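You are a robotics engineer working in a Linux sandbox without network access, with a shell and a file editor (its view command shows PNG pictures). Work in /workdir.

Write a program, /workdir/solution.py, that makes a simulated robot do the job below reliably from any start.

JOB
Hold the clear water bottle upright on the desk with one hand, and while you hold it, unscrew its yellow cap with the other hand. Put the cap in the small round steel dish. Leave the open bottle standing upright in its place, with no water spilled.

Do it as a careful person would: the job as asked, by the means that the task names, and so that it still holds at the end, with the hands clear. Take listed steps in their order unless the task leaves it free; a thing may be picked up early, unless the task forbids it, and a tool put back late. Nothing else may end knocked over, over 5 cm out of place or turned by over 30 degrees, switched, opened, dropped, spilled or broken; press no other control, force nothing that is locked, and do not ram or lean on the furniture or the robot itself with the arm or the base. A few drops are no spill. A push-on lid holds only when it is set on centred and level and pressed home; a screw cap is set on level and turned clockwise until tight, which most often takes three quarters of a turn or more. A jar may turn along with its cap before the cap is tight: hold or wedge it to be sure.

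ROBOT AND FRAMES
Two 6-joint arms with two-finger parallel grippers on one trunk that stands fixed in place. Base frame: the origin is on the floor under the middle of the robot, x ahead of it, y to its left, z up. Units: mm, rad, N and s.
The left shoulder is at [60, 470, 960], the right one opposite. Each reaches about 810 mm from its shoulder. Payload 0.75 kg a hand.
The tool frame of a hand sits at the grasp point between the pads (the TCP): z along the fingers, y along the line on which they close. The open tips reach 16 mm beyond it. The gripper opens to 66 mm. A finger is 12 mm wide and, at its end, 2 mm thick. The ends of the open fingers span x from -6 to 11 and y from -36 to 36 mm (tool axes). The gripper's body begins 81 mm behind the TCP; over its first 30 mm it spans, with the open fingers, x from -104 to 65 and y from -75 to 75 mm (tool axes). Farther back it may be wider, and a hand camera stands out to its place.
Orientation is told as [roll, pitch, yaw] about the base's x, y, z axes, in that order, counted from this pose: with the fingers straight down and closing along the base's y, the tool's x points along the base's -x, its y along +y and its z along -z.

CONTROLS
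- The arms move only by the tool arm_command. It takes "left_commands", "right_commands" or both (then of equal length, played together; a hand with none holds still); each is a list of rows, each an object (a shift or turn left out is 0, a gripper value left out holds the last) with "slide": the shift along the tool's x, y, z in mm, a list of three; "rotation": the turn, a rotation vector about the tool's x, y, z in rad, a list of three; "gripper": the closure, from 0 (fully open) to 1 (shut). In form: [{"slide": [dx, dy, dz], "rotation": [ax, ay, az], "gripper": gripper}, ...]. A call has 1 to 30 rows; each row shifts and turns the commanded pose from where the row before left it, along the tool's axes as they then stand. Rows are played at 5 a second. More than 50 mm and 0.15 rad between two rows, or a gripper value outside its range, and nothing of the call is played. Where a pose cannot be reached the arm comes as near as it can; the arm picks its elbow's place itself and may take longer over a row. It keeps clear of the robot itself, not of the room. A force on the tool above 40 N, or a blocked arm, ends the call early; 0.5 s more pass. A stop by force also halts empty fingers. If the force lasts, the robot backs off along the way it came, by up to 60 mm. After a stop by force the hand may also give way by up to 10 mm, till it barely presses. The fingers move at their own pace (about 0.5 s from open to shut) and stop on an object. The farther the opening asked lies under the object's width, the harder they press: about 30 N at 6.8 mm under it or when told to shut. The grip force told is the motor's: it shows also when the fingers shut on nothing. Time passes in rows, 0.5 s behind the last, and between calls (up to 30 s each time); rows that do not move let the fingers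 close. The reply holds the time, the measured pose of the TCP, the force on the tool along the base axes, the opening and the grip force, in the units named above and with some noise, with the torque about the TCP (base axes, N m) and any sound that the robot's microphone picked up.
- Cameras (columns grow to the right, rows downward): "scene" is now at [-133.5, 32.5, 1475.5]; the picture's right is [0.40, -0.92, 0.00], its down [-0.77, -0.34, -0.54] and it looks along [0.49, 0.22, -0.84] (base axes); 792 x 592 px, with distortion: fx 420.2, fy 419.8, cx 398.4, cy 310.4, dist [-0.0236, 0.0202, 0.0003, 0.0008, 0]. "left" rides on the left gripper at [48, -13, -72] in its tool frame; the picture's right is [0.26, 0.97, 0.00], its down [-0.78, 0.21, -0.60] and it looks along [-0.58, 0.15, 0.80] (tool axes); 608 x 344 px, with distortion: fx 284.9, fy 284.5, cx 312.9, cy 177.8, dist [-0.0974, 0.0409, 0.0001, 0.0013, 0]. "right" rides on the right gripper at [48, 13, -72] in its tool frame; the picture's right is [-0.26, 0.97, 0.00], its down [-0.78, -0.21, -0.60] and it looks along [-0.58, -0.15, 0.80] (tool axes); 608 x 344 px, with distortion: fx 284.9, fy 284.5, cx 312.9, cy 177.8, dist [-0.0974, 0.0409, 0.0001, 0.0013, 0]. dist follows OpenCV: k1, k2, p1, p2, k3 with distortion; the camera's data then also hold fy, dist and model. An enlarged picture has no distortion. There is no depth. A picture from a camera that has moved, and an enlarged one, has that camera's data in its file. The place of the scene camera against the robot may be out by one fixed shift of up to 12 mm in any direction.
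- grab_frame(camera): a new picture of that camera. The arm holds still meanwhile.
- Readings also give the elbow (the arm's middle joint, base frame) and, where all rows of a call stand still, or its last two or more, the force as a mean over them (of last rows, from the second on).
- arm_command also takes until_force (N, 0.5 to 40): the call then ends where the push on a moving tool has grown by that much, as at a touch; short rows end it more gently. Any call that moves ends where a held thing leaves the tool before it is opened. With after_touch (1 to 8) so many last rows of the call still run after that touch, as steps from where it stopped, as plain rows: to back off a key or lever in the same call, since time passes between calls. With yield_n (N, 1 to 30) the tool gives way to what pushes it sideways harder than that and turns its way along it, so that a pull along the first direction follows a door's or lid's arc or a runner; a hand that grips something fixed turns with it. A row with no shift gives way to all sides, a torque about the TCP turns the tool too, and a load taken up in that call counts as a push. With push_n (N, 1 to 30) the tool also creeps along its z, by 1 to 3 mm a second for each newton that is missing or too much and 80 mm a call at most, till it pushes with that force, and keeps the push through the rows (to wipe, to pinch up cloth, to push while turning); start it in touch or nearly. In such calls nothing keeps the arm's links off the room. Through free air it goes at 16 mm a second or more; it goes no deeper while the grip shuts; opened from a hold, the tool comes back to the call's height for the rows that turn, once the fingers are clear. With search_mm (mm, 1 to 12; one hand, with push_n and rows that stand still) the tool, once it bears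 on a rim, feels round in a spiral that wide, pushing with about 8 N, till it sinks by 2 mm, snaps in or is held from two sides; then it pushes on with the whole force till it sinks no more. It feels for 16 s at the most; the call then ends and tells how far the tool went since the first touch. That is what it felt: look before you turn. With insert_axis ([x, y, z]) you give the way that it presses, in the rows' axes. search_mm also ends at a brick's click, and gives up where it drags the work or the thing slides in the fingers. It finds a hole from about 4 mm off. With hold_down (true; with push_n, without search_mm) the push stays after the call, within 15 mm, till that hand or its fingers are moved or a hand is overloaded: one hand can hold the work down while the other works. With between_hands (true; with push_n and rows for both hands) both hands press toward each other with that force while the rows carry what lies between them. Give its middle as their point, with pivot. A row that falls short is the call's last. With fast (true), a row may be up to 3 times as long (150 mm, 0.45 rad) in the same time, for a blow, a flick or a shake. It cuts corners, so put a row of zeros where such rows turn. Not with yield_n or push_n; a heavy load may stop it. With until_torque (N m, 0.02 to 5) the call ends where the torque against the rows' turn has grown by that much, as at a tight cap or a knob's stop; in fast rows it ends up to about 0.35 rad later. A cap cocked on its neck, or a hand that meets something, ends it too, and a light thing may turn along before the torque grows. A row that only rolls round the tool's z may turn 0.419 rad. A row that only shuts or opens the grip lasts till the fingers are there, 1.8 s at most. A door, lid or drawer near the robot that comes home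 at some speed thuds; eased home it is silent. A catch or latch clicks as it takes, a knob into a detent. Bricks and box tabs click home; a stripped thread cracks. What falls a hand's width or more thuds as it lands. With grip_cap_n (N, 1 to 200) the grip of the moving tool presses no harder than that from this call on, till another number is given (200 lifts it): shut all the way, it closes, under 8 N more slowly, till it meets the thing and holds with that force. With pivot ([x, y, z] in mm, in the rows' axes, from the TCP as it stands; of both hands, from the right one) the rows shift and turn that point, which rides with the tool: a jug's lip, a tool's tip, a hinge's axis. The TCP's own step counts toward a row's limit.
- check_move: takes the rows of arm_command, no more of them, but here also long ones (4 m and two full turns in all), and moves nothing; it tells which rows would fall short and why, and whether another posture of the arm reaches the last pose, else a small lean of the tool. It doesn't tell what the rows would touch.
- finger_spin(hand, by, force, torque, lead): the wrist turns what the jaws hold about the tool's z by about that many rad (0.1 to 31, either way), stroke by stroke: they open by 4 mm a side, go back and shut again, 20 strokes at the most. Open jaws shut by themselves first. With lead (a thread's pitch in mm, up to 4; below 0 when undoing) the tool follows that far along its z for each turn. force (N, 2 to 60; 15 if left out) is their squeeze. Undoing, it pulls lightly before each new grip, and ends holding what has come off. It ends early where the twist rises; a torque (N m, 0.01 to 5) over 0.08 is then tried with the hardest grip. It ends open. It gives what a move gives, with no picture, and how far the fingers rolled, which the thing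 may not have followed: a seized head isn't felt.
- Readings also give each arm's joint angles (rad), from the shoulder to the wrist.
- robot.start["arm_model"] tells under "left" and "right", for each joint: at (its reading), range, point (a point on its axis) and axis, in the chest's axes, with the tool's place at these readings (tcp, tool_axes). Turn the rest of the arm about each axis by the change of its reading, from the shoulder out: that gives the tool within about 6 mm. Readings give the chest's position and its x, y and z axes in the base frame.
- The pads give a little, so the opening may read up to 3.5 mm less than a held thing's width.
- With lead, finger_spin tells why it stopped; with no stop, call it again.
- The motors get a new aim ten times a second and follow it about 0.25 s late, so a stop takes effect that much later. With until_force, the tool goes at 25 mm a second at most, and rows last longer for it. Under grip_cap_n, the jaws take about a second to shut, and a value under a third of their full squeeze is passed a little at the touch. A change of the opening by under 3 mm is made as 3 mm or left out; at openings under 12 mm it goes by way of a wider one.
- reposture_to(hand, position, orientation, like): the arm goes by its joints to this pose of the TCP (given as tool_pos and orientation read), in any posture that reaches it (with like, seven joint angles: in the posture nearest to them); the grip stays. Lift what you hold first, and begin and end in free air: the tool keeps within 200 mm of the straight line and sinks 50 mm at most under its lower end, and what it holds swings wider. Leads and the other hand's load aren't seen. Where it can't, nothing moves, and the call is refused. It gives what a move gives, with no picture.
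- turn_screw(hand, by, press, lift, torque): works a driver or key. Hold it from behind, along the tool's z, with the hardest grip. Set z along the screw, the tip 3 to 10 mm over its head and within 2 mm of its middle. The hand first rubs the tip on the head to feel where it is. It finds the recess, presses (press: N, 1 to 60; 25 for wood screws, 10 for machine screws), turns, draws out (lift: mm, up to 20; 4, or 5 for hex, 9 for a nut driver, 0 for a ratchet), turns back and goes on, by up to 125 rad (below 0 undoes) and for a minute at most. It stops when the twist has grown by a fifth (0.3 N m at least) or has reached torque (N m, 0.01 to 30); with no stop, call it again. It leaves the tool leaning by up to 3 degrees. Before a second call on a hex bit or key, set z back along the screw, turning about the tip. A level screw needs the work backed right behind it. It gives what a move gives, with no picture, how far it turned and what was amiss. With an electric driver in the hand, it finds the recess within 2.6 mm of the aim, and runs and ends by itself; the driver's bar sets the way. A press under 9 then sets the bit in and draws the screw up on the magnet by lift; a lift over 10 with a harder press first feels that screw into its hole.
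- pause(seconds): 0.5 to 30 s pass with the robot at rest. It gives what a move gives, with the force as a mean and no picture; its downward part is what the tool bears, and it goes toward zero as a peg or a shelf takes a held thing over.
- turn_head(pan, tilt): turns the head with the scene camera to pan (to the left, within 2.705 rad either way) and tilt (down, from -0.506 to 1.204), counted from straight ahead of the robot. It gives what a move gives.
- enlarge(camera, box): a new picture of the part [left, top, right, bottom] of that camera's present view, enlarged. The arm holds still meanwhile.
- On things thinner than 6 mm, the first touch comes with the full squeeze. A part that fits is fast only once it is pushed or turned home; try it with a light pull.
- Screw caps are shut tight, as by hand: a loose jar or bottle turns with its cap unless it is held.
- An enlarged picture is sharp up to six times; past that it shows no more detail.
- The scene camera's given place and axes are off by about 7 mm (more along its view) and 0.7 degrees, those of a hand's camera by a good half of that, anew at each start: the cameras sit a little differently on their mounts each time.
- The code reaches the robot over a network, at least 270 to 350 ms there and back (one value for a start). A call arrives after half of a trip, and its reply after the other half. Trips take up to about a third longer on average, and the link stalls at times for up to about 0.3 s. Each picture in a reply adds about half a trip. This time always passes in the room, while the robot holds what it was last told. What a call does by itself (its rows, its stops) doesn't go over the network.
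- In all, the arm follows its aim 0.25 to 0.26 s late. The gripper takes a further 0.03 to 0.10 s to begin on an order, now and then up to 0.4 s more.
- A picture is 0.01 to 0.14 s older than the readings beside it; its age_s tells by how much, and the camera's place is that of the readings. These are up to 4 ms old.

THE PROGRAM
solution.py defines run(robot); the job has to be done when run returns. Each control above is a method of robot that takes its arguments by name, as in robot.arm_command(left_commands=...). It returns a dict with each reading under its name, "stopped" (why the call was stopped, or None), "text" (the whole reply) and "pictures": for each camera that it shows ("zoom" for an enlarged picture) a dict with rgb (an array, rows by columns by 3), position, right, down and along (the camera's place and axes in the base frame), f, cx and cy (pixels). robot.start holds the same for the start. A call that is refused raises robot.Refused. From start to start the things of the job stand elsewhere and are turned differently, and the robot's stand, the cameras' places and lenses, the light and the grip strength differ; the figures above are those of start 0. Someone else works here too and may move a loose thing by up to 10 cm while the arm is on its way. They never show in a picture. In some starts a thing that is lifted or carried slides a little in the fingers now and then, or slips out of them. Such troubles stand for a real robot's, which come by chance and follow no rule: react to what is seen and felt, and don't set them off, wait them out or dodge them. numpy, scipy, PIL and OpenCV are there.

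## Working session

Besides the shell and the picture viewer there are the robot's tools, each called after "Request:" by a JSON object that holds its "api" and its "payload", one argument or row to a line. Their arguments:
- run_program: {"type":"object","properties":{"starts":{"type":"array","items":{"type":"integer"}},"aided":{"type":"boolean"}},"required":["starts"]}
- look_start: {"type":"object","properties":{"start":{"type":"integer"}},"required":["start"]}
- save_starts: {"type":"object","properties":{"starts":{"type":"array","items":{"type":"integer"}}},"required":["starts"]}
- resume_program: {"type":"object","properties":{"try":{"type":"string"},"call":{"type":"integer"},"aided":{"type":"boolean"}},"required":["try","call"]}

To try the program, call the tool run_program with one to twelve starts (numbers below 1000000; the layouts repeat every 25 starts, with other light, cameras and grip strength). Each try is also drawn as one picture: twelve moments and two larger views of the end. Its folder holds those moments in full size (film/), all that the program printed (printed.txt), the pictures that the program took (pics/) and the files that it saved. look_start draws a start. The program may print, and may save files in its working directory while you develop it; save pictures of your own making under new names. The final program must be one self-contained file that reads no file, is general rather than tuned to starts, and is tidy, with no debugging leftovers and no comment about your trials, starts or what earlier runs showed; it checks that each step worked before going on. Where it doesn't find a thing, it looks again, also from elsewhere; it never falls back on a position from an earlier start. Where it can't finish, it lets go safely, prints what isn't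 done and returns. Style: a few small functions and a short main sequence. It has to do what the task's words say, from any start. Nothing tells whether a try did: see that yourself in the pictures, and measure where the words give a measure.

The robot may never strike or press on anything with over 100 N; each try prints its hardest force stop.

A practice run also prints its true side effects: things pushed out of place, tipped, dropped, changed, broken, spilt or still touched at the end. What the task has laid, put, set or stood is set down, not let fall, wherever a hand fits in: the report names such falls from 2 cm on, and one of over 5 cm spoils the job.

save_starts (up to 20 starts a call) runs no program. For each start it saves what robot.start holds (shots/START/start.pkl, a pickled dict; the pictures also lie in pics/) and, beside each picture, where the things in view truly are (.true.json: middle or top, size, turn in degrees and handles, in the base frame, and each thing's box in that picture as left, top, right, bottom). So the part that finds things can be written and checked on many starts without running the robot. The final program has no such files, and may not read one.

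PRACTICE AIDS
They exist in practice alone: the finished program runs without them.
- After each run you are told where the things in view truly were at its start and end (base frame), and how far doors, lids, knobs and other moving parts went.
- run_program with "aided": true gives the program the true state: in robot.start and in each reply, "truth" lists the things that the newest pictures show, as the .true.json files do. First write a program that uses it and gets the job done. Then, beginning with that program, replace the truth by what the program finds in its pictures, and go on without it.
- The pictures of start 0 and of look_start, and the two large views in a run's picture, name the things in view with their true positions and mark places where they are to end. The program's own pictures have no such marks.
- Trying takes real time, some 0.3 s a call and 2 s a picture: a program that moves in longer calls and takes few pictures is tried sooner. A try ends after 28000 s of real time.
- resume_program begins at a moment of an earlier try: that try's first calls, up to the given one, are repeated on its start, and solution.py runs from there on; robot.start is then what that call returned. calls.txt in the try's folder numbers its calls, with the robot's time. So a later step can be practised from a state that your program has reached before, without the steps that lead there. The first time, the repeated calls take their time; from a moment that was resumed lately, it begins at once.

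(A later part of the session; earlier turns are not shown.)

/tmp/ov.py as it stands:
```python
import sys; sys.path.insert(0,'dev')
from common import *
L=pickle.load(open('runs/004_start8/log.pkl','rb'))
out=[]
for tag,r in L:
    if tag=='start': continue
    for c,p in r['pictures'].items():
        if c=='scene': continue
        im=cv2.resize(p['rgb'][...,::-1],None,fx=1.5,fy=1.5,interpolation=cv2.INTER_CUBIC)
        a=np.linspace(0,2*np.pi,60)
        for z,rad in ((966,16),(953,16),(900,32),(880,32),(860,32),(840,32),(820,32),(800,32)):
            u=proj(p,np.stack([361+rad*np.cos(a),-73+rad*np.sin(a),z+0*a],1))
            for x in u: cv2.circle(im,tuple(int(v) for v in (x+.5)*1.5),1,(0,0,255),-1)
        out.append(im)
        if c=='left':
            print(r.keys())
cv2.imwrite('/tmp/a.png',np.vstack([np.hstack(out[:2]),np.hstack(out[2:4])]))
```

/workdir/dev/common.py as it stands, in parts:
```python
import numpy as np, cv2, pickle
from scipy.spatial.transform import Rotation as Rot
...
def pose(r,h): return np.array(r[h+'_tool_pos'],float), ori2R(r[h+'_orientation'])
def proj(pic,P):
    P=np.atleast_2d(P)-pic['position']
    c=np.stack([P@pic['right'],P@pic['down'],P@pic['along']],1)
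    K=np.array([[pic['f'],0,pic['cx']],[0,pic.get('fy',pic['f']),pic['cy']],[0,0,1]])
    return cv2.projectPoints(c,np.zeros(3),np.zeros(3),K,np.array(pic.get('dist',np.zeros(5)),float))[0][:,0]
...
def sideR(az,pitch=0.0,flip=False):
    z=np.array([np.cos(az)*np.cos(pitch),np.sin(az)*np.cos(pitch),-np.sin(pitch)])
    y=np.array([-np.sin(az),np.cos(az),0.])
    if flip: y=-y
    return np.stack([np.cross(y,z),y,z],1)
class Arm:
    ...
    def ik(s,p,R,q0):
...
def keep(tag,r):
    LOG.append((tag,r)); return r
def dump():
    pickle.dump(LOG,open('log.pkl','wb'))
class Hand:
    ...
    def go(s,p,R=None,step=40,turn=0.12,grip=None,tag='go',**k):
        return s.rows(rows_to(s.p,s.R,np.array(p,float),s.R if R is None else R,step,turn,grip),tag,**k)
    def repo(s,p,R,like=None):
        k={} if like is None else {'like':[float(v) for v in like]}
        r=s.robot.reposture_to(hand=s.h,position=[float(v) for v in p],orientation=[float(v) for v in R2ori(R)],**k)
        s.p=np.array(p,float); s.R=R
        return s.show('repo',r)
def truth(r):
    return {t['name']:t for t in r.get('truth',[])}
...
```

View /tmp/a.png

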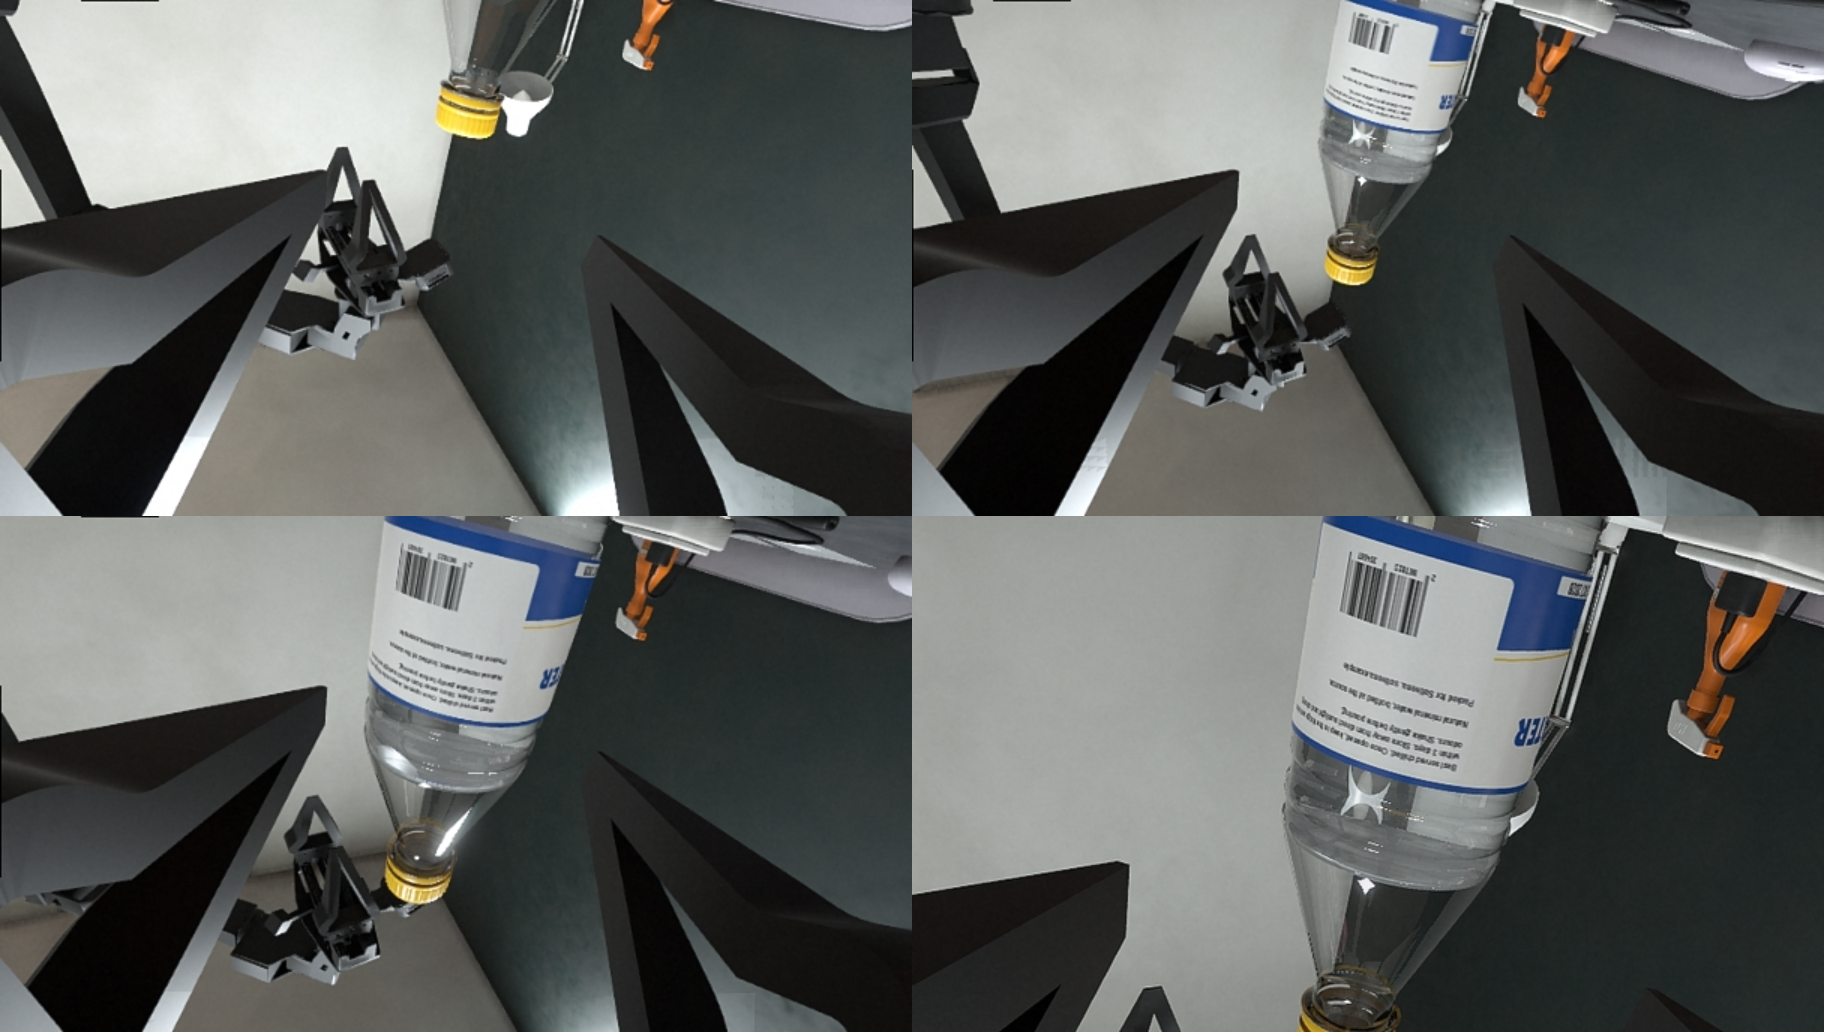

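```bash
cd /workdir; cat >> dev/view.py <<'E'
import cv2,numpy as np
def mosaic(ims,cols,path,size=None):
    if size: ims=[cv2.resize(i,size,interpolation=cv2.INTER_AREA) for i in ims]
    h=max(i.shape[0] for i in ims); w=max(i.shape[1] for i in ims)
    rows=-(-len(ims)//cols)
    M=np.zeros((rows*h,cols*w,3),np.uint8)
    for k,i in enumerate(ims): M[k//cols*h:k//cols*h+i.shape[0],k%cols*w:k%cols*w+i.shape[1]]=i if i.ndim==3 else i[...,None]
    cv2.imwrite(path,M)
if __name__=='__main__':
    import sys
    cols=int(sys.argv[1]); sc=float(sys.argv[2])
    ims=[]
    for f in sys.argv[3:]:
        i=cv2.imread(f); i=cv2.resize(i,None,fx=sc,fy=sc,interpolation=cv2.INTER_AREA)
        cv2.putText(i,'/'.join(f.split('/')[-3::2]),(3,14),0,0.5,(0,255,255),1); ims.append(i)
    mosaic(ims,cols,'/tmp/a.png')
E
sed -i 's#^cv2.imwrite.*#from view import *; mosaic(out,2,"/tmp/a.png")#' /tmp/ov.py; python3 /tmp/ov.py >/dev/null
```

```text
(no output)
```

View /tmp/a.png

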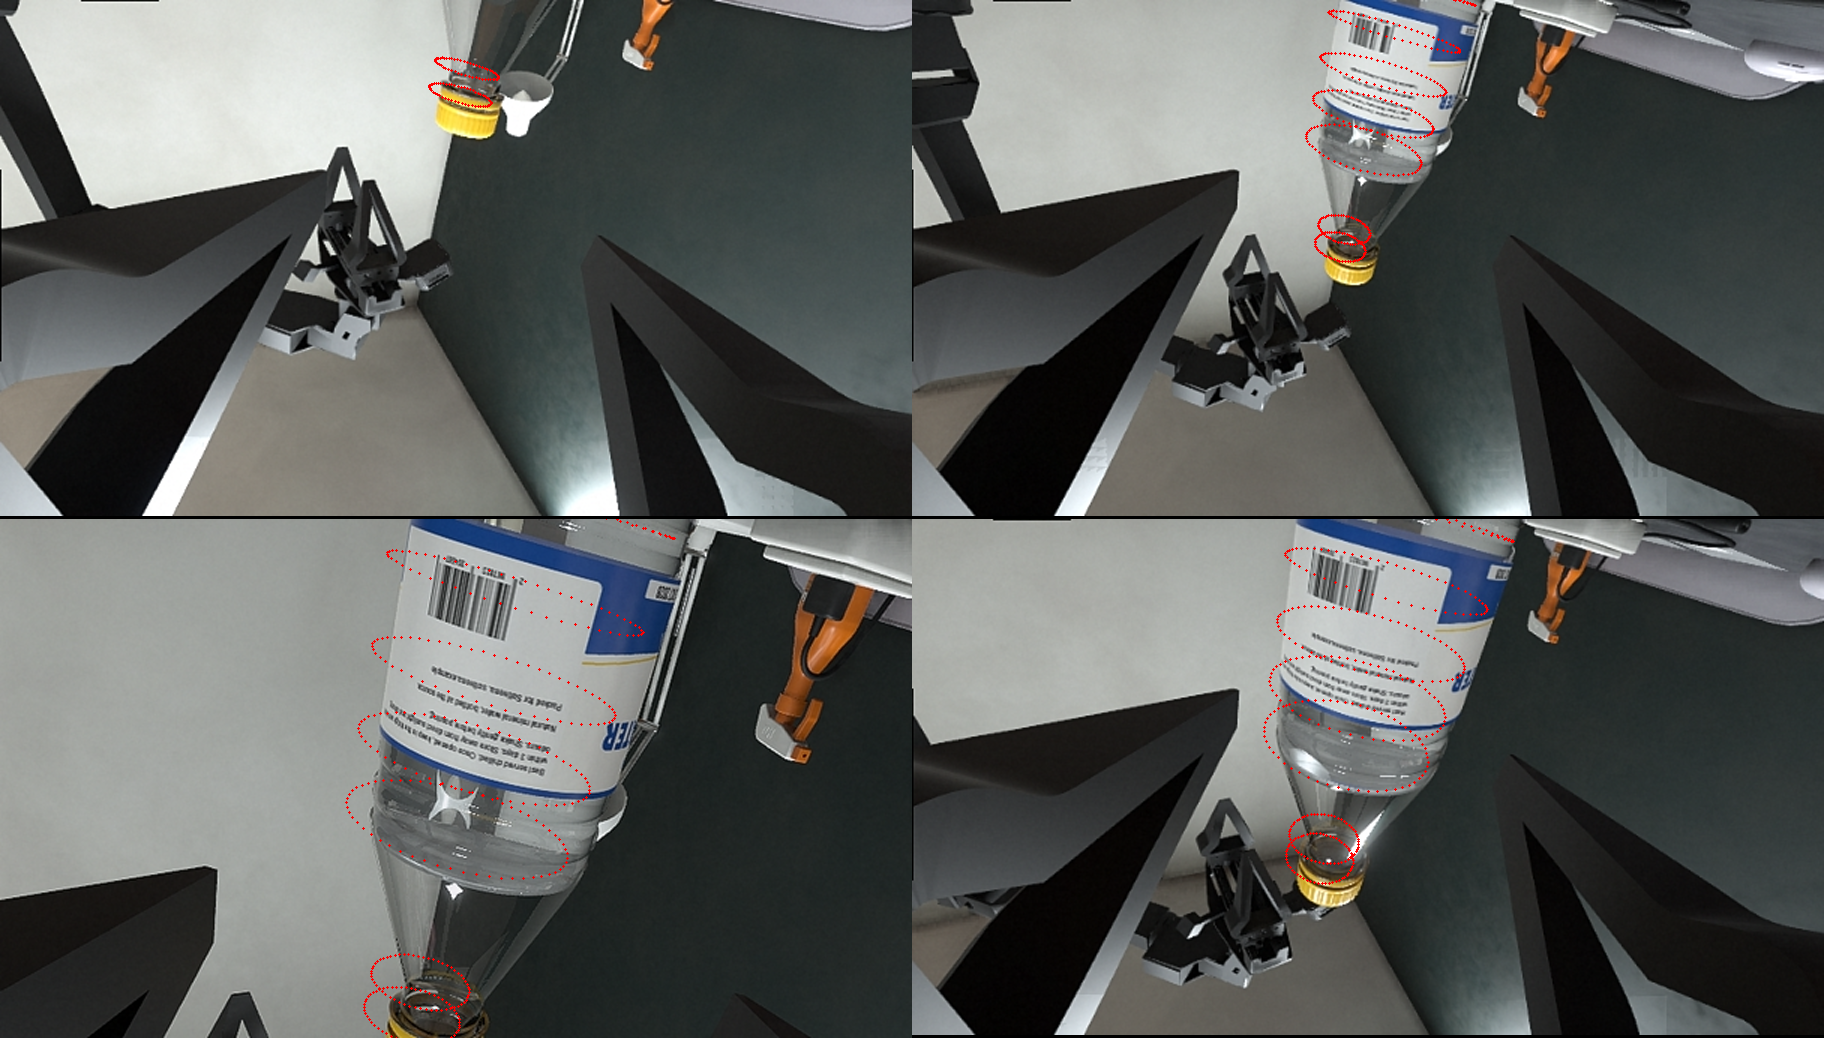

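```bash
cd /workdir; sed -i 's/^import numpy as np, cv2, pickle/import numpy as np, cv2, pickle, warnings; warnings.simplefilter("ignore")/' dev/common.py
cat dev/common.py > solution.py; cat >> solution.py <<'E'
def yellow(rgb):
    h=cv2.cvtColor(rgb,cv2.COLOR_RGB2HSV)
    return ((h[...,0]>=19)&(h[...,0]<=36)&(h[...,1]>110)&(h[...,2]>70)).astype(np.uint8)
def run(robot):
    s=robot.start; keep('start',s)
    b=np.array(truth(s)['water bottle']['centre'])
    L=Hand(robot,'left'); A=Arm(s,'left')
    R_=Hand(robot,'right'); R_.go(np.array([300,-450,1100.]))
    az=np.arctan2(b[1]-470,b[0]-60); u=np.array([np.cos(az),np.sin(az),0])
    Rd=sideR(az,np.pi/2)
    L.go(np.array([b[0],b[1],1070])-u*250,Rd)
    R1=sideR(az,0.63)
    p1=np.array([b[0],b[1],960])-u*150
    q,e=A.ik(p1,R1,[abs(az),0.5,0,1.5,0,-0.5,0]); print(q,e)
    L.repo(p1,R1,q)
    for back,z in ((140,958),(90,958),(40,958),(40,925),(140,860)):
        L.go(np.array([b[0],b[1],z])-u*back,R1)
        r=keep('left',robot.grab_frame(camera='left'))
        rgb=r['pictures']['left']['rgb']
        n,lab,st,cen=cv2.connectedComponentsWithStats(yellow(rgb))
        k=1+np.argmax(st[1:,4]); x,y=cen[k]; hw=max(51,st[k,2]*.9); hh=hw*344/608
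        if z>900: keep('z',robot.enlarge(camera='left',box=[int(x-hw),int(y-hh),int(x+hw),int(y+hh)]))
    for y in (0,85,170,255):
        keep('z',robot.enlarge(camera='left',box=[230,y,230+156,y+88]))
    L.go(np.array([b[0],b[1],960])-u*150,sideR(az,0.0))
    for g in (0,0.25,0.5,0.75,1.0):
        L.rows([{'gripper':g}]*2)
        keep('fing',robot.grab_frame(camera='left'))
    dump()
E
```

```text
(no output)
```

Request:
{"api": "run_program", "payload": {
  "starts": [8],
  "aided": true
}}

```text
start 8: the program ran to its end; ended at 32 s after 32 calls; force stops 0; side effects: none; picture: runs/005_start8/film.png
truly, at the start (base frame, mm): water bottle middle [361.0, -73.0, 856.0], turned 119.0 degrees; lid middle [361.0, -73.0, 960.0], turned 119.0 degrees; steel screw dish middle [480.0, -180.0, 760.0], turned -90.0 degrees; new sealing strip length middle [600.0, -234.0, 753.0], turned to -0.0 degrees (shut 0.0, open 50.0); new sealing strip length middle [600.0, -192.0, 753.0], turned to 0.0 degrees (shut 0.0, open 50.0); new sealing strip length middle [600.0, -276.0, 753.0], turned to -0.0 degrees (shut 0.0, open 50.0); new sealing strip middle [600.0, -150.0, 754.0], turned -90.0 degrees; new sealing strip length middle [600.0, -108.0, 753.0], turned to 0.0 degrees (shut 0.0, open 50.0); new sealing strip length middle [600.0, -66.0, 753.0], turned to -0.0 degrees (shut 0.0, open 50.0); new sealing strip length middle [600.0, -24.0, 753.0], turned to -0.0 degrees (shut 0.0, open 50.0)
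truly, at the end (base frame, mm): water bottle middle [361.0, -73.0, 856.0], turned 119.0 degrees; lid middle [361.0, -73.0, 960.0], turned 119.0 degrees; steel screw dish middle [480.0, -180.0, 760.0], turned -90.0 degrees; new sealing strip length middle [600.0, -24.0, 753.0], turned to -0.0 degrees (shut 0.0, open 50.0); new sealing strip length middle [600.0, -66.0, 753.0], turned to -0.0 degrees (shut 0.0, open 50.0); new sealing strip length middle [600.0, -108.0, 753.0], turned to 0.0 degrees (shut 0.0, open 50.0); new sealing strip middle [600.0, -150.0, 754.0], turned -90.0 degrees; new sealing strip length middle [600.0, -192.0, 753.0], turned to 0.0 degrees (shut 0.0, open 50.0)
truly, parts that move: new sealing strip length turns from 0 (shut) to 50 (open) degrees: -0 at the start, -0 to -0 on the way, -0 at the end; new sealing strip length turns from 0 (shut) to 50 (open) degrees: 0 at the start, 0 to 0 on the way, 0 at the end; new sealing strip length turns from 0 (shut) to 50 (open) degrees: -0 at the start, -0 to -0 on the way, -0 at the end; new sealing strip length turns from 0 (shut) to 50 (open) degrees: 0 at the start, 0 to 0 on the way, 0 at the end; new sealing strip length turns from 0 (shut) to 50 (open) degrees: -0 at the start, -0 to -0 on the way, -0 at the end; new sealing strip length turns from 0 (shut) to 50 (open) degrees: -0 at the start, -0 to -0 on the way, -0 at the end
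6 0.4] F [9.9, -14.8, 5.5] T [0.18, 0.18, 0.03] w 66.0 0.0 q [1.068, 0.061, 0.0, 1.48, 0.0, 1.621, 0.01]  
[ 1.065  0.033  0.     2.181  0.003 -0.013 -0.004] 2.875318233082103e-13
repo           t=7.6 cmd [288.3  58.2 960. ] err [  0.9   1.1 -12.1] rot [1.7 0.8 0.1] F [4.1, -10.5, -0.3] T [0.26, 0.2, 0.03] w 66.0 0.0 q [1.061, 0.058, 0.0, 2.178, -0.005, -0.002, 0.002]  
go             t=8.6 cmd [293.1  49.4 958. ] err [-1.6  6.1 -7.6] rot [1.2 0.5 0.1] F [-6.2, 11.6, 1.5] T [0.37, 0.11, -0.05] w 66.0 0.0 q [1.063, 0.065, 0.0, 2.164, 0.0, -0.005, -0.003]  
go             t=10.9 cmd [317.4   5.7 958. ] err [-1.7  4.3 -7.1] rot [0.8 0.3 0.1] F [-6.2, 12.3, -0.3] T [-0.26, -0.15, 0.03] w 66.0 0.1 q [1.065, 0.206, 0.0, 1.967, -0.068, 0.045, 0.066]  
go             t=13.2 cmd [341.6 -38.  958. ] err [-2.6  3.3 -7.4] rot [1.1 0.3 0.2] F [-5.4, 14.8, -0.3] T [-0.29, -0.09, 0.01] w 66.0 0.2 q [1.07, 0.347, 0.0, 1.749, -0.075, 0.126, 0.075]  
go             t=15.3 cmd [341.6 -38.  925. ] err [-0.5 -0.8 -1.4] rot [0.7 0.2 0.1] F [-1.1, -3.0, 6.1] T [0.29, 0.12, 0.02] w 66.0 0.1 q [1.068, 0.407, 0.0, 1.761, -0.112, 0.045, 0.112]  
go             t=17.9 cmd [293.1  49.4 860. ] err [ -3.6   3.5 -16.3] rot [2.3 0.9 0. ] F [4.9, -12.0, -8.5] T [0.19, 0.15, 0.05] w 66.0 0.1 q [1.072, 0.349, 0.0, 2.225, 0.03, -0.328, -0.028]  
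go             t=22.5 cmd [288.3  58.2 960. ] err [-1.1 -0.8 -8.4] rot [ 1.   0.5 -0.1] F [1.3, -6.4, 1.8] T [0.22, 0.15, 0.08] w 66.0 0.2 q [1.07, 0.305, 0.0, 2.409, 0.003, -1.124, -0.003]  
rows           t=23.7 cmd [288.3  58.2 960. ] err [-1.3 -0.6 -7.9] rot [ 0.7  0.4 -0. ] F [2.8, -5.5, -0.8] T [0.09, 0.09, 0.02] w 66.0 0.1 q [1.068, 0.305, 0.0, 2.41, 0.003, -1.129, -0.003]  
rows           t=25.7 cmd [288.3  58.2 960. ] err [-1.6 -0.1 -9.3] rot [ 1.1  0.5 -0.1] F [1.6, -6.4, -5.5] T [-0.26, -0.09, 0.06] w 50.0 0.0 q [1.068, 0.304, 0.0, 2.412, 0.002, -1.124, -0.003]  
rows           t=27.6 cmd [288.3  58.2 960. ] err [-1.4  0.4 -9.4] rot [ 1.1  0.4 -0.2] F [1.0, -5.3, -0.9] T [0.33, 0.17, 0.06] w 33.0 0.1 q [1.066, 0.304, 0.0, 2.414, -0.002, -1.124, -0.003]  
rows           t=29.6 cmd [288.3  58.2 960. ] err [ -1.6   0.3 -10.2] rot [ 1.3  0.7 -0.2] F [-1.1, -3.7, -4.9] T [-0.22, -0.15, 0.1] w 17.0 0.0 q [1.066, 0.304, 0.0, 2.414, -0.003, -1.121, 0.0]  
rows           t=31.8 cmd [288.3  58.2 960. ] err [ -1.7   0.4 -10.2] rot [ 1.3  0.7 -0.2] F [-0.1, -3.9, -4.1] T [-0.1, 0.02, 0.05] w 0.0 25.8 q [1.065, 0.304, 0.0, 2.414, -0.005, -1.121, 0.0]
```

```bash
cd /workdir; ls runs/005_start8/pics/*png | xargs -n1 basename | tr '\n' ' '; python3 dev/view.py 3 1 $(ls runs/005_start8/pics/*png | grep -v 000_ | head -15)
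```

```text
000_left.png 000_right.png 000_scene.png 006_left.png 007_zoom.png 009_left.png 010_zoom.png 013_left.png 014_zoom.png 016_left.png 017_zoom.png 019_left.png 021_zoom.png 022_zoom.png 023_zoom.png 024_zoom.png 028_left.png 030_left.png 032_left.png 035_left.png 037_left.png 
```

View /tmp/a.png

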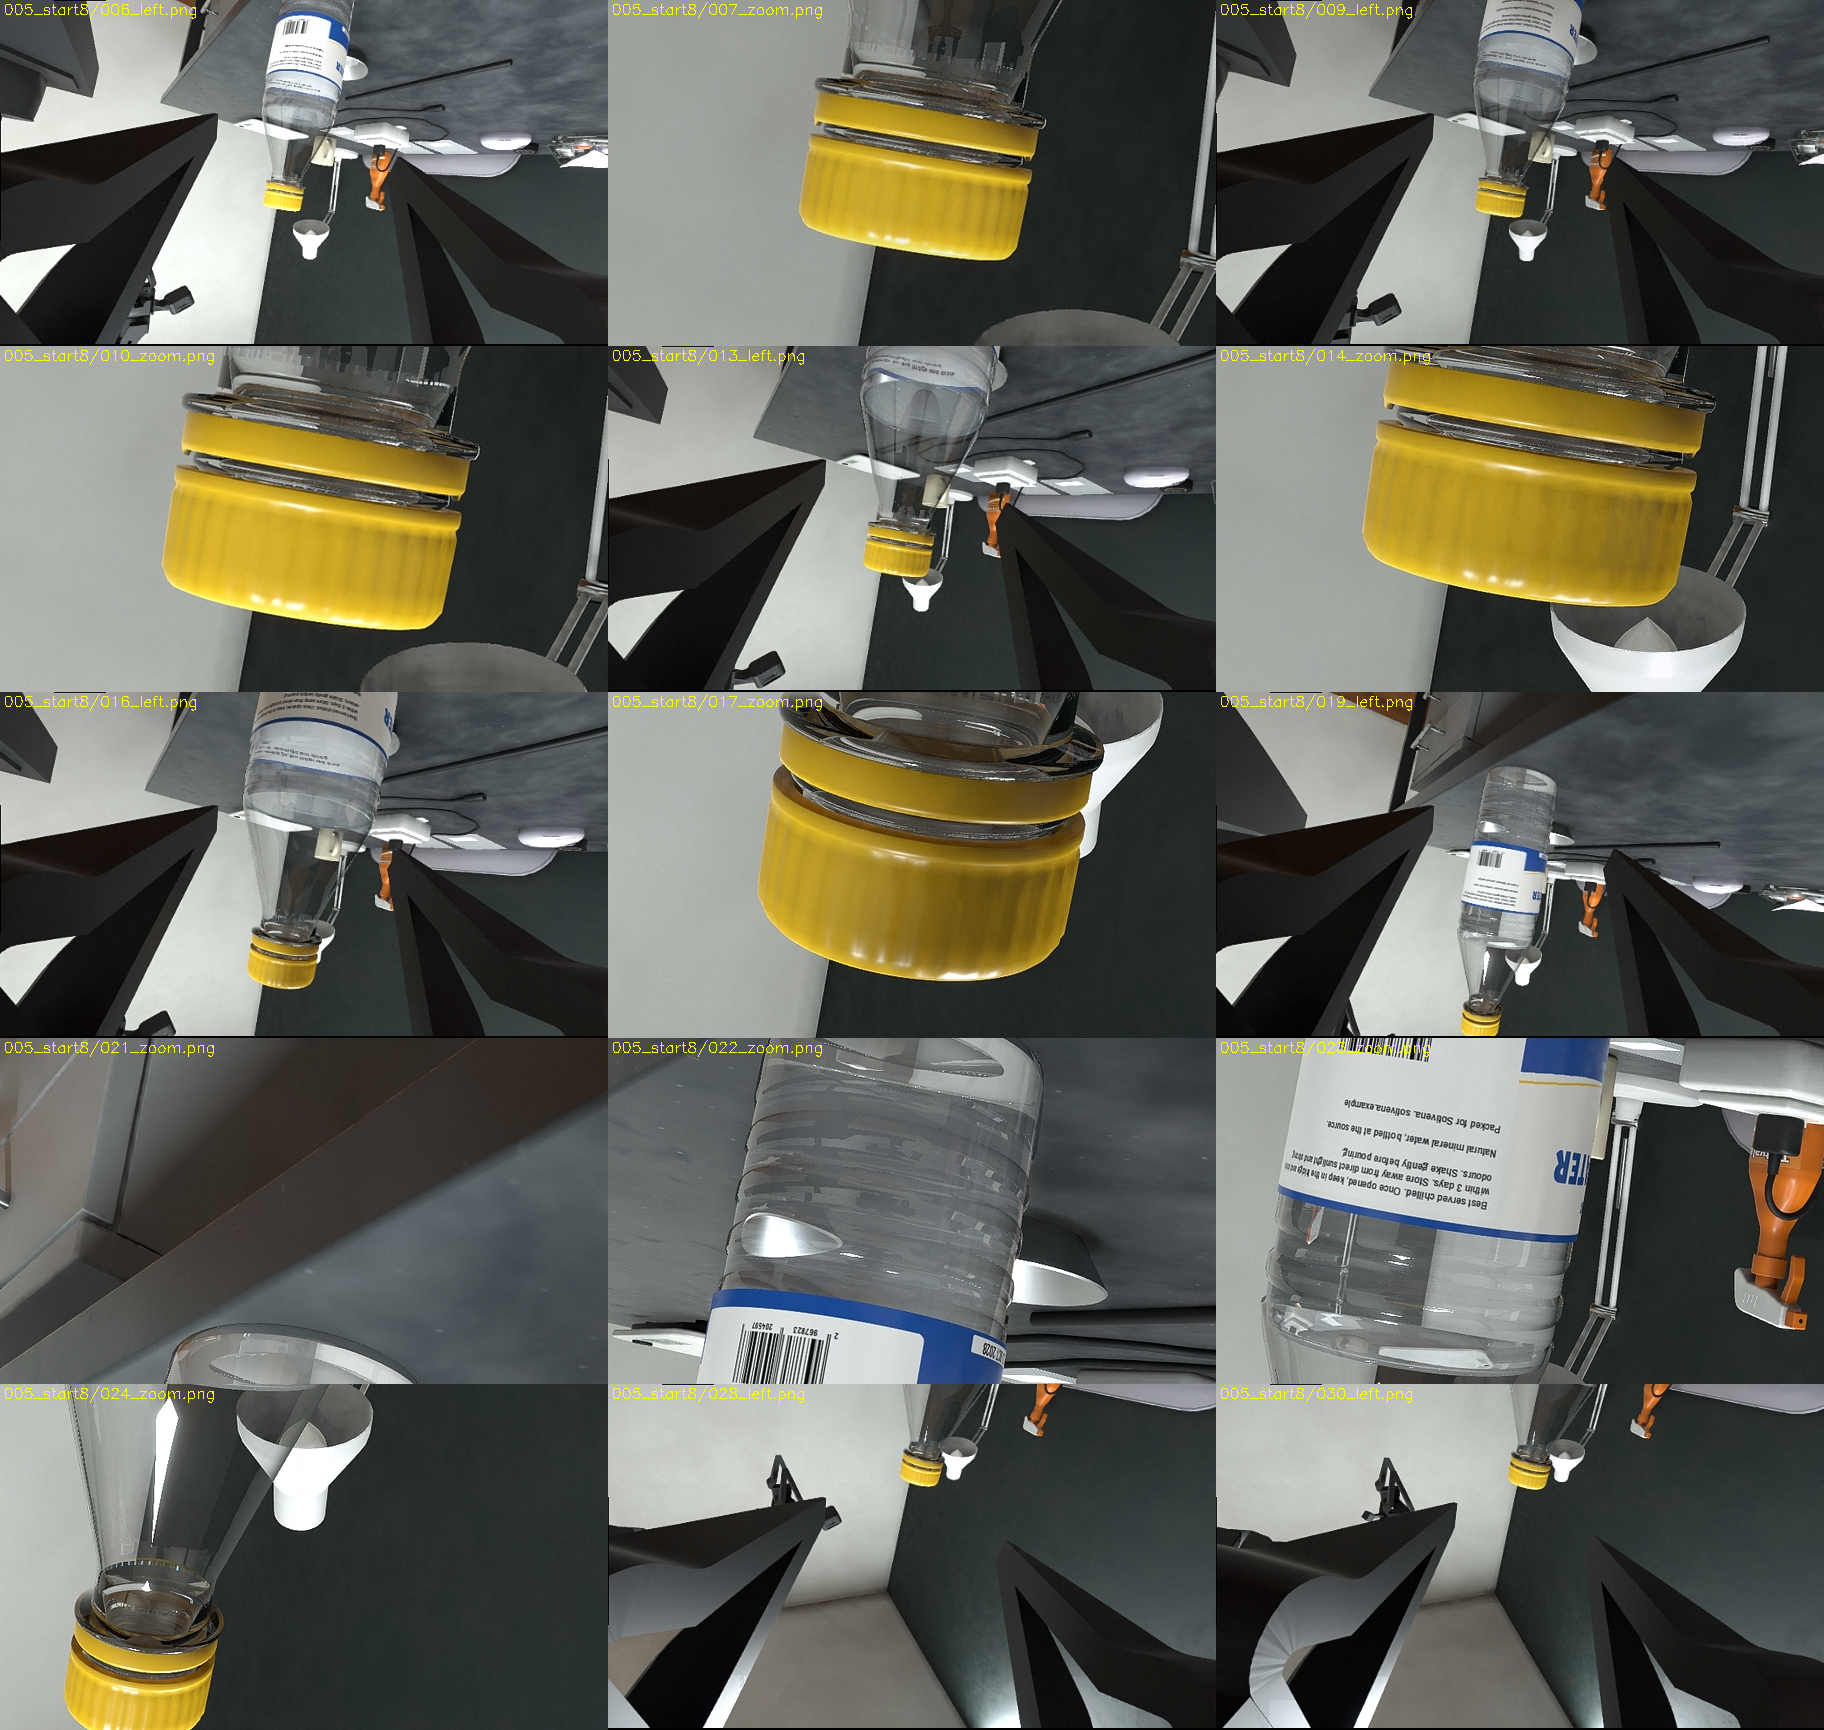

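```bash
cd /workdir; cat > /tmp/fitcap.py <<'E'
import sys; sys.path.insert(0,'dev')
from common import *
from view import *
from scipy.optimize import least_squares
L=pickle.load(open('runs/005_start8/log.pkl','rb'))
def yellow(rgb):
    h=cv2.cvtColor(cv2.GaussianBlur(rgb,(0,0),0.8),cv2.COLOR_RGB2HSV)
    return ((h[...,0]>=16)&(h[...,0]<=36)&(h[...,1]>130)&(h[...,2]>70)).astype(np.uint8)
Z=[r['pictures']['zoom'] for t,r in L if t=='z'][:4]
a=np.linspace(0,2*np.pi,72,endpoint=False); D=np.stack([np.cos(a),np.sin(a)],1)
obs=[]
for p in Z:
    m=yellow(p['rgb']); m=cv2.morphologyEx(m,cv2.MORPH_OPEN,np.ones((5,5),np.uint8))
    n,lab,st,c=cv2.connectedComponentsWithStats(m); keep_=[k for k in range(1,n) if st[k,4]>2000]
    y,x=np.nonzero(np.isin(lab,keep_)); obs.append((np.stack([x,y],1)@D.T).max(0)+0.4)
    print(p['f'],p['position'],[st[k] for k in keep_])
def model(x,sh):
    R=Rot.from_rotvec([x[3],x[4],0]).as_matrix()
    r0,r1,h1,r2,h2=sh
    prof=[(r0,0),(r0+(r1-r0)*.7,-h1*.3),(r1,-h1),(15.9,-13),(r2,-h2)]
    return np.vstack([np.stack([r*np.cos(a),r*np.sin(a),h+0*a],1) for r,h in prof])@R.T+x[:3]
def res(X):
    return np.concatenate([(proj(p,model(X[5+5*i:10+5*i],X[:5]))@D.T).max(0)-o for i,(p,o) in enumerate(zip(Z,obs))])
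X=np.r_[14,15.6,2,15.8,19,np.tile([361,-73,975,0,0],4)]
r=least_squares(res,X,loss='soft_l1',x_scale=np.r_[np.ones(5),np.tile([1,1,1,.02,.02],4)])
print(r.x[:5]); print(r.x[5:].reshape(-1,5)); print(np.std(r.fun))
for i,p in enumerate(Z): print(np.linalg.norm(r.x[5+5*i:8+5*i]-p['position']), np.linalg.norm(np.array([361,-73,966])-p['position']))
E
python3 /tmp/fitcap.py
```

```text
1676.7 [239.1 125.5 956.7] [array([ 208,   93,  222,   67, 6779], dtype=int32), array([  193,   136,   231,   125, 20196], dtype=int32)]
1682.0 [264.   79.3 956.6] [array([  184,    67,   285,    85, 11372], dtype=int32), array([  164,   122,   297,   163, 34220], dtype=int32)]
1368.7 [286.9  34.4 956.8] [array([  170,    16,   319,    93, 14498], dtype=int32), array([  148,    78,   333,   183, 44267], dtype=int32)]
1298.7 [288.7  31.9 927.7] [array([  151,    37,   331,   250, 54995], dtype=int32)]
[14.522 16.031  4.689 15.717 18.588]
[[370.901 -77.381 979.821  -0.013   0.023]
 [368.52  -77.664 978.752  -0.012   0.025]
 [365.54  -78.212 977.558  -0.011   0.031]
 [367.699 -77.578 979.86   -0.137  -0.052]]
1.7564307227243525
243.03669601734907 233.12732572566435
189.8755708460548 180.81108926169324
138.91197628546195 130.80600139137348
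144.73070540038785 133.03454438603532
```

```bash
cd /workdir; cat >> /tmp/fitcap.py <<'E'
print('---')
def model(x,sh):
    R=Rot.from_rotvec([x[3],x[4],0]).as_matrix()
    prof=[(sh[0],0),(sh[1],-0.6),(sh[2],-1.5),(sh[3],-3),(15.75,-11),(sh[4],-sh[5])]
    return np.vstack([np.stack([r*np.cos(a),r*np.sin(a),h+0*a],1) for r,h in prof])@R.T+x[:3]
def res(X):
    return np.concatenate([(proj(p,model(X[6+5*i:11+5*i],X[:6]))@D.T).max(0)-o for i,(p,o) in enumerate(zip(Z,obs))])
X=np.r_[13.5,14.7,15.3,15.7,15.6,18.6,np.tile([366,-77,978,0,0.02],4)]
r=least_squares(res,X,loss='soft_l1',x_scale=np.r_[np.ones(6),np.tile([1,1,1,.02,.02],4)])
print(r.x[:6]); print(r.x[6:].reshape(-1,5)); print(np.std(r.fun)); print(r.fun.reshape(4,-1).round(0).astype(int))
out=[]
for i,p in enumerate(Z):
    print(np.linalg.norm(r.x[6+5*i:9+5*i]-p['position']), np.linalg.norm(np.array([361,-73,966])-p['position']))
    im=p['rgb'][...,::-1].copy(); im[yellow(p['rgb'])>0]//=2
    for u in proj(p,model(r.x[6+5*i:11+5*i],r.x[:6])): cv2.circle(im,tuple(int(round(v)) for v in u),1,(0,0,255),-1)
    out.append(im)
mosaic(out,2,'/tmp/a.png')
E
python3 /tmp/fitcap.py | sed -n '/---/,$p'
```

```text
---
[14.053 14.735 15.31  15.627 15.471 18.45 ]
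[[368.77  -74.095 979.612  -0.025   0.015]
 [366.829 -75.118 978.556  -0.021   0.019]
 [364.265 -76.364 977.386  -0.019   0.027]
 [366.449 -75.823 979.188  -0.141  -0.053]]
1.7152897342926416
[[ 1  0  0  0  0 -1  0  0  0  0  0 -1 -1 -1 -1 -1 -1 -1  0  0  1  0  1  1  1  1  0  0  0  0  0  0  0  0  0  0  0  0  0 -1 -1  0  0  0  0  0  0  0  0  0  0  0  0  0  0 -1 -3 -2 -1 -1  0  0  0  0  0
   1  1  1  1  1  1  1]
 [ 1  0  0  1  0 -1  0  0  0  0 -1 -1 -1 -1 -1  0  0  0  0 -1  1  1  1  1  1  1  1  1  0  0  0  0  0  0  0  0  0  1  0 -1  0  0  0  0  0  0  0  0  0  1  0  0  0  0  0 -1 -2 -2 -1 -1 -1  0  0  0  0
   0  1  1  1  1  1  1]
 [ 1  0  1  1  0  0  0  0  0  0 -1 -1 -1 -1 -1 -1 -1  0  1  1  0  0  1  1  1  0  0  0 -1  0  0 -1 -1 -1 -1 -1  0  1  0  0  0  0  0  0  1  1  0  0  0  0  0  0  0  0  0 -2 -2 -2 -1 -1 -1 -1  0  0  0
   0  1  1  1  1  1  1]
 [-3 -4 -2 -1 -1  1  1  1  2  2  2  2  1  1  0  0  0  0 -2 -7 -8 -7 -5 -2  0  1  2  2  2  2  3  3  2  1  1  0  0 -1 -2 -5 -4 -4 -3 -3 -3 -2 -2 -1 -1  0  1  1  2  3  5  9 13  7  4  3  2  1  1  0  0
  -1 -1 -1 -2 -2 -2 -2]]
239.11757325460704 233.12732572566435
186.81710800372673 180.81108926169324
136.66685180137128 130.80600139137348
142.4782044564566 133.03454438603532
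```

View /tmp/a.png

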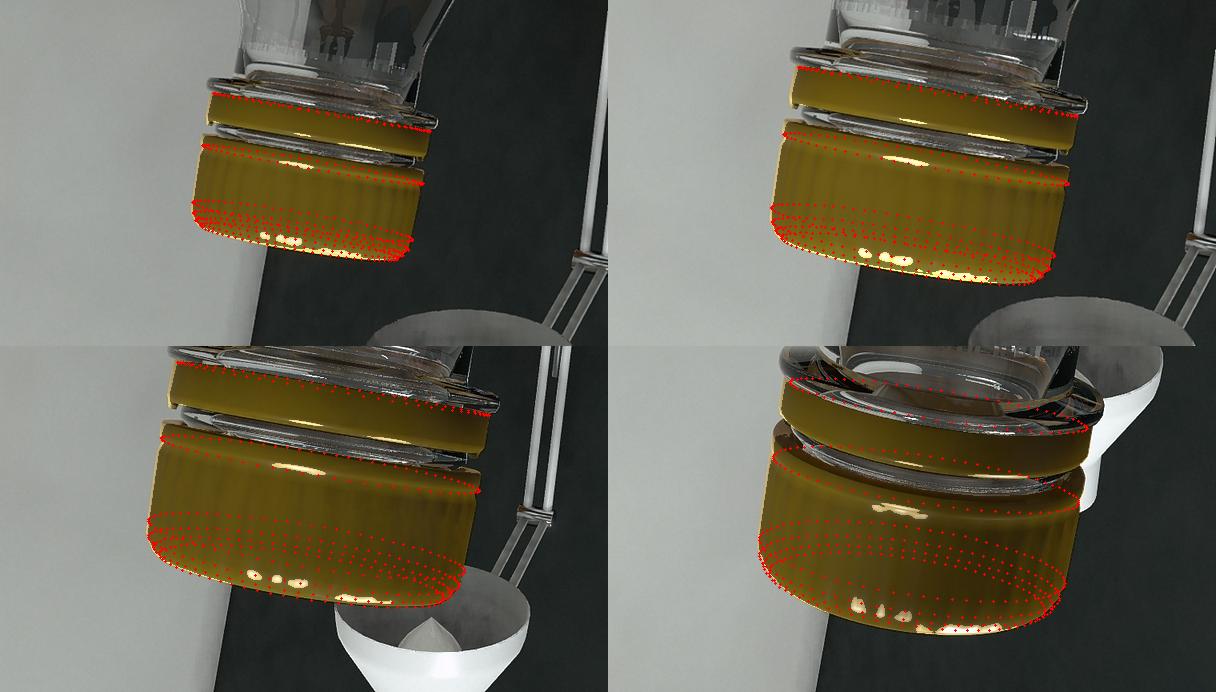

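```bash
cd /workdir; python3 - <<'E'
import sys; sys.path.insert(0,'dev')
from common import *
from view import *
ims=[]
for i in range(8):
    s=pickle.load(open(f'shots/{i}/start.pkl','rb'))
    for h in ('left','right'):
        p=s['pictures'][h]; P,R=pose(s,h)
        print(i,h,p['f'],p['cx'],p['cy'],p['dist'],R.T@(p['position']-P),R.T@p['along'],R.T@p['right'],s[h+'_gripper_width'])
        im=(255*(p['rgb'][...,::-1]/255.)**0.6).astype(np.uint8)
        for sy in(-1,1):
            for x in (-6,0,6):
                u=proj(p,P+R@np.array([x,sy*33,16.]))[0]; cv2.circle(im,tuple(int(round(v)) for v in u),1,(0,0,255),-1)
        ims.append(im[60:300,100:520])
mosaic(ims,4,'/tmp/a.png')
E
```

```text
0 left 284.9 312.9 177.8 [-0.097  0.041  0.     0.001  0.   ] [ 47.665 -11.389 -73.044] [-0.576  0.153  0.803] [0.256 0.967 0.   ] 65.9
0 right 284.9 312.9 177.8 [-0.097  0.041  0.     0.001  0.   ] [ 47.315  13.382 -71.896] [-0.576 -0.153  0.803] [-0.255  0.967  0.001] 65.9
1 left 284.9 312.9 177.8 [-0.097  0.041  0.     0.001  0.   ] [ 47.259 -13.743 -73.104] [-0.577  0.153  0.802] [0.256 0.967 0.   ] 65.9
1 right 284.9 312.9 177.8 [-0.097  0.041  0.     0.001  0.   ] [ 47.66   12.141 -71.924] [-0.576 -0.154  0.803] [-0.256  0.967  0.001] 65.9
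2 left 284.9 312.9 177.8 [-0.097  0.041  0.     0.001  0.   ] [ 47.734 -11.894 -72.873] [-0.576  0.152  0.803] [0.256 0.967 0.001] 66.0
2 right 284.9 312.9 177.8 [-0.097  0.041  0.     0.001  0.   ] [ 47.416  12.885 -72.451] [-0.576 -0.155  0.802] [-0.257  0.966  0.002] 66.0
3 left 284.9 312.9 177.8 [-0.097  0.041  0.     0.001  0.   ] [ 49.263 -11.784 -72.627] [-0.576  0.151  0.803] [0.255 0.967 0.001] 66.0
3 right 284.9 312.9 177.8 [-0.097  0.041  0.     0.001  0.   ] [ 48.523  13.635 -72.135] [-0.577 -0.153  0.802] [-0.256  0.967  0.001] 66.0
4 left 284.9 312.9 177.8 [-0.097  0.041  0.     0.001  0.   ] [ 47.024 -13.015 -72.852] [-0.577  0.153  0.802] [0.257 0.966 0.   ] 66.1
4 right 284.9 312.9 177.8 [-0.097  0.041  0.     0.001  0.   ] [ 47.904  12.4   -71.866] [-0.578 -0.152  0.802] [-0.255  0.967  0.   ] 66.1
5 left 284.9 312.9 177.8 [-0.097  0.041  0.     0.001  0.   ] [ 49.162 -12.991 -72.783] [-0.577  0.152  0.803] [0.257 0.966 0.002] 66.0
5 right 284.9 312.9 177.8 [-0.097  0.041  0.     0.001  0.   ] [ 48.961  13.178 -72.291] [-0.577 -0.152  0.802] [-0.254  0.967  0.001] 66.0
6 left 284.9 312.9 177.8 [-0.097  0.041  0.     0.001  0.   ] [ 47.866 -14.176 -73.267] [-0.577  0.152  0.803] [0.255 0.967 0.   ] 66.1
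6 right 284.9 312.9 177.8 [-0.097  0.041  0.     0.001  0.   ] [ 49.024  12.293 -72.05 ] [-0.578 -0.153  0.802] [-0.256  0.967 -0.   ] 66.1
7 left 284.9 312.9 177.8 [-0.097  0.041  0.     0.001  0.   ] [ 48.965 -11.497 -73.087] [-0.576  0.152  0.803] [0.256 0.967 0.001] 66.1
7 right 284.9 312.9 177.8 [-0.097  0.041  0.     0.001  0.   ] [ 47.875  13.648 -71.892] [-0.576 -0.152  0.803] [-0.256  0.967 -0.   ] 66.1
```

View /tmp/a.png

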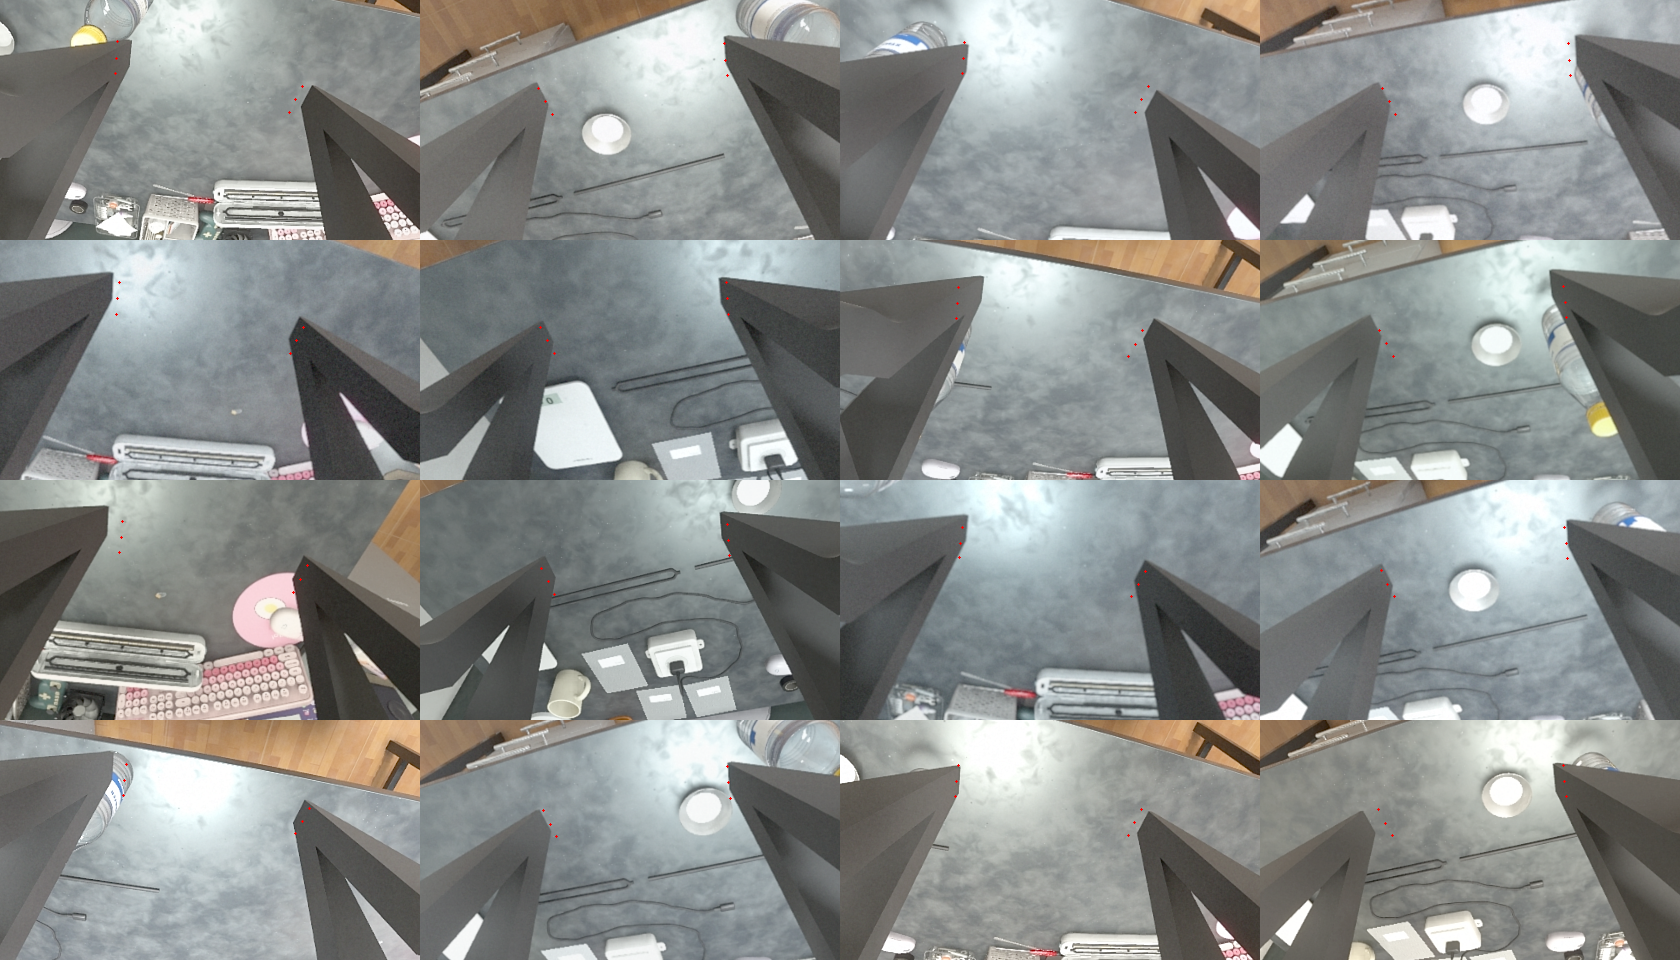

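```bash
cd /workdir; python3 - <<'E'
import sys; sys.path.insert(0,'dev')
from common import *
from view import *
L=pickle.load(open('runs/005_start8/log.pkl','rb'))
last=None; ims=[]
for t,r in L:
    if 'left_tool_pos' in r: last=r
    if t in('fing','left'):
        p=r['pictures']['left']; P,R=pose(last,'left'); print(t,R.T@(p['position']-P),R.T@p['along'],last['left_gripper_width'])
        if t=='fing': ims.append(p['rgb'][...,::-1])
o=[]
for im in (ims[0],ims[2]):
    im=cv2.resize((255*(im/255.)**0.5).astype(np.uint8),None,fx=2.5,fy=2.5,interpolation=cv2.INTER_CUBIC)
    for x in range(0,608,50): cv2.putText(im,str(x),(int(x*2.5),212),0,.4,(0,0,255)); cv2.line(im,(int(x*2.5),212),(int(x*2.5),222),(0,0,255))
    for y in range(100,344,50): cv2.putText(im,str(y),(750,int(y*2.5)),0,.4,(0,0,255)); cv2.line(im,(740,int(y*2.5)),(750,int(y*2.5)),(0,0,255))
    o.append(im[200:])
mosaic(o,1,'/tmp/a.png')
E
```

```text
left [ 47.737 -11.671 -72.686] [-0.577  0.153  0.802] 66.0
left [ 47.157 -11.336 -71.916] [-0.576  0.156  0.803] 66.0
left [ 46.92  -11.608 -72.243] [-0.577  0.154  0.802] 66.0
left [ 48.69  -11.343 -72.38 ] [-0.578  0.153  0.802] 66.0
left [ 49.338 -11.53  -73.919] [-0.577  0.151  0.803] 66.0
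fing [ 47.806 -11.417 -72.879] [-0.576  0.153  0.803] 66.0
fing [ 47.81  -11.424 -72.717] [-0.576  0.154  0.803] 50.0
fing [ 47.676 -11.388 -72.559] [-0.576  0.154  0.803] 33.0
fing [ 47.688 -11.302 -72.681] [-0.576  0.153  0.803] 17.0
fing [ 47.685 -11.349 -72.757] [-0.576  0.153  0.803] 0.0
```

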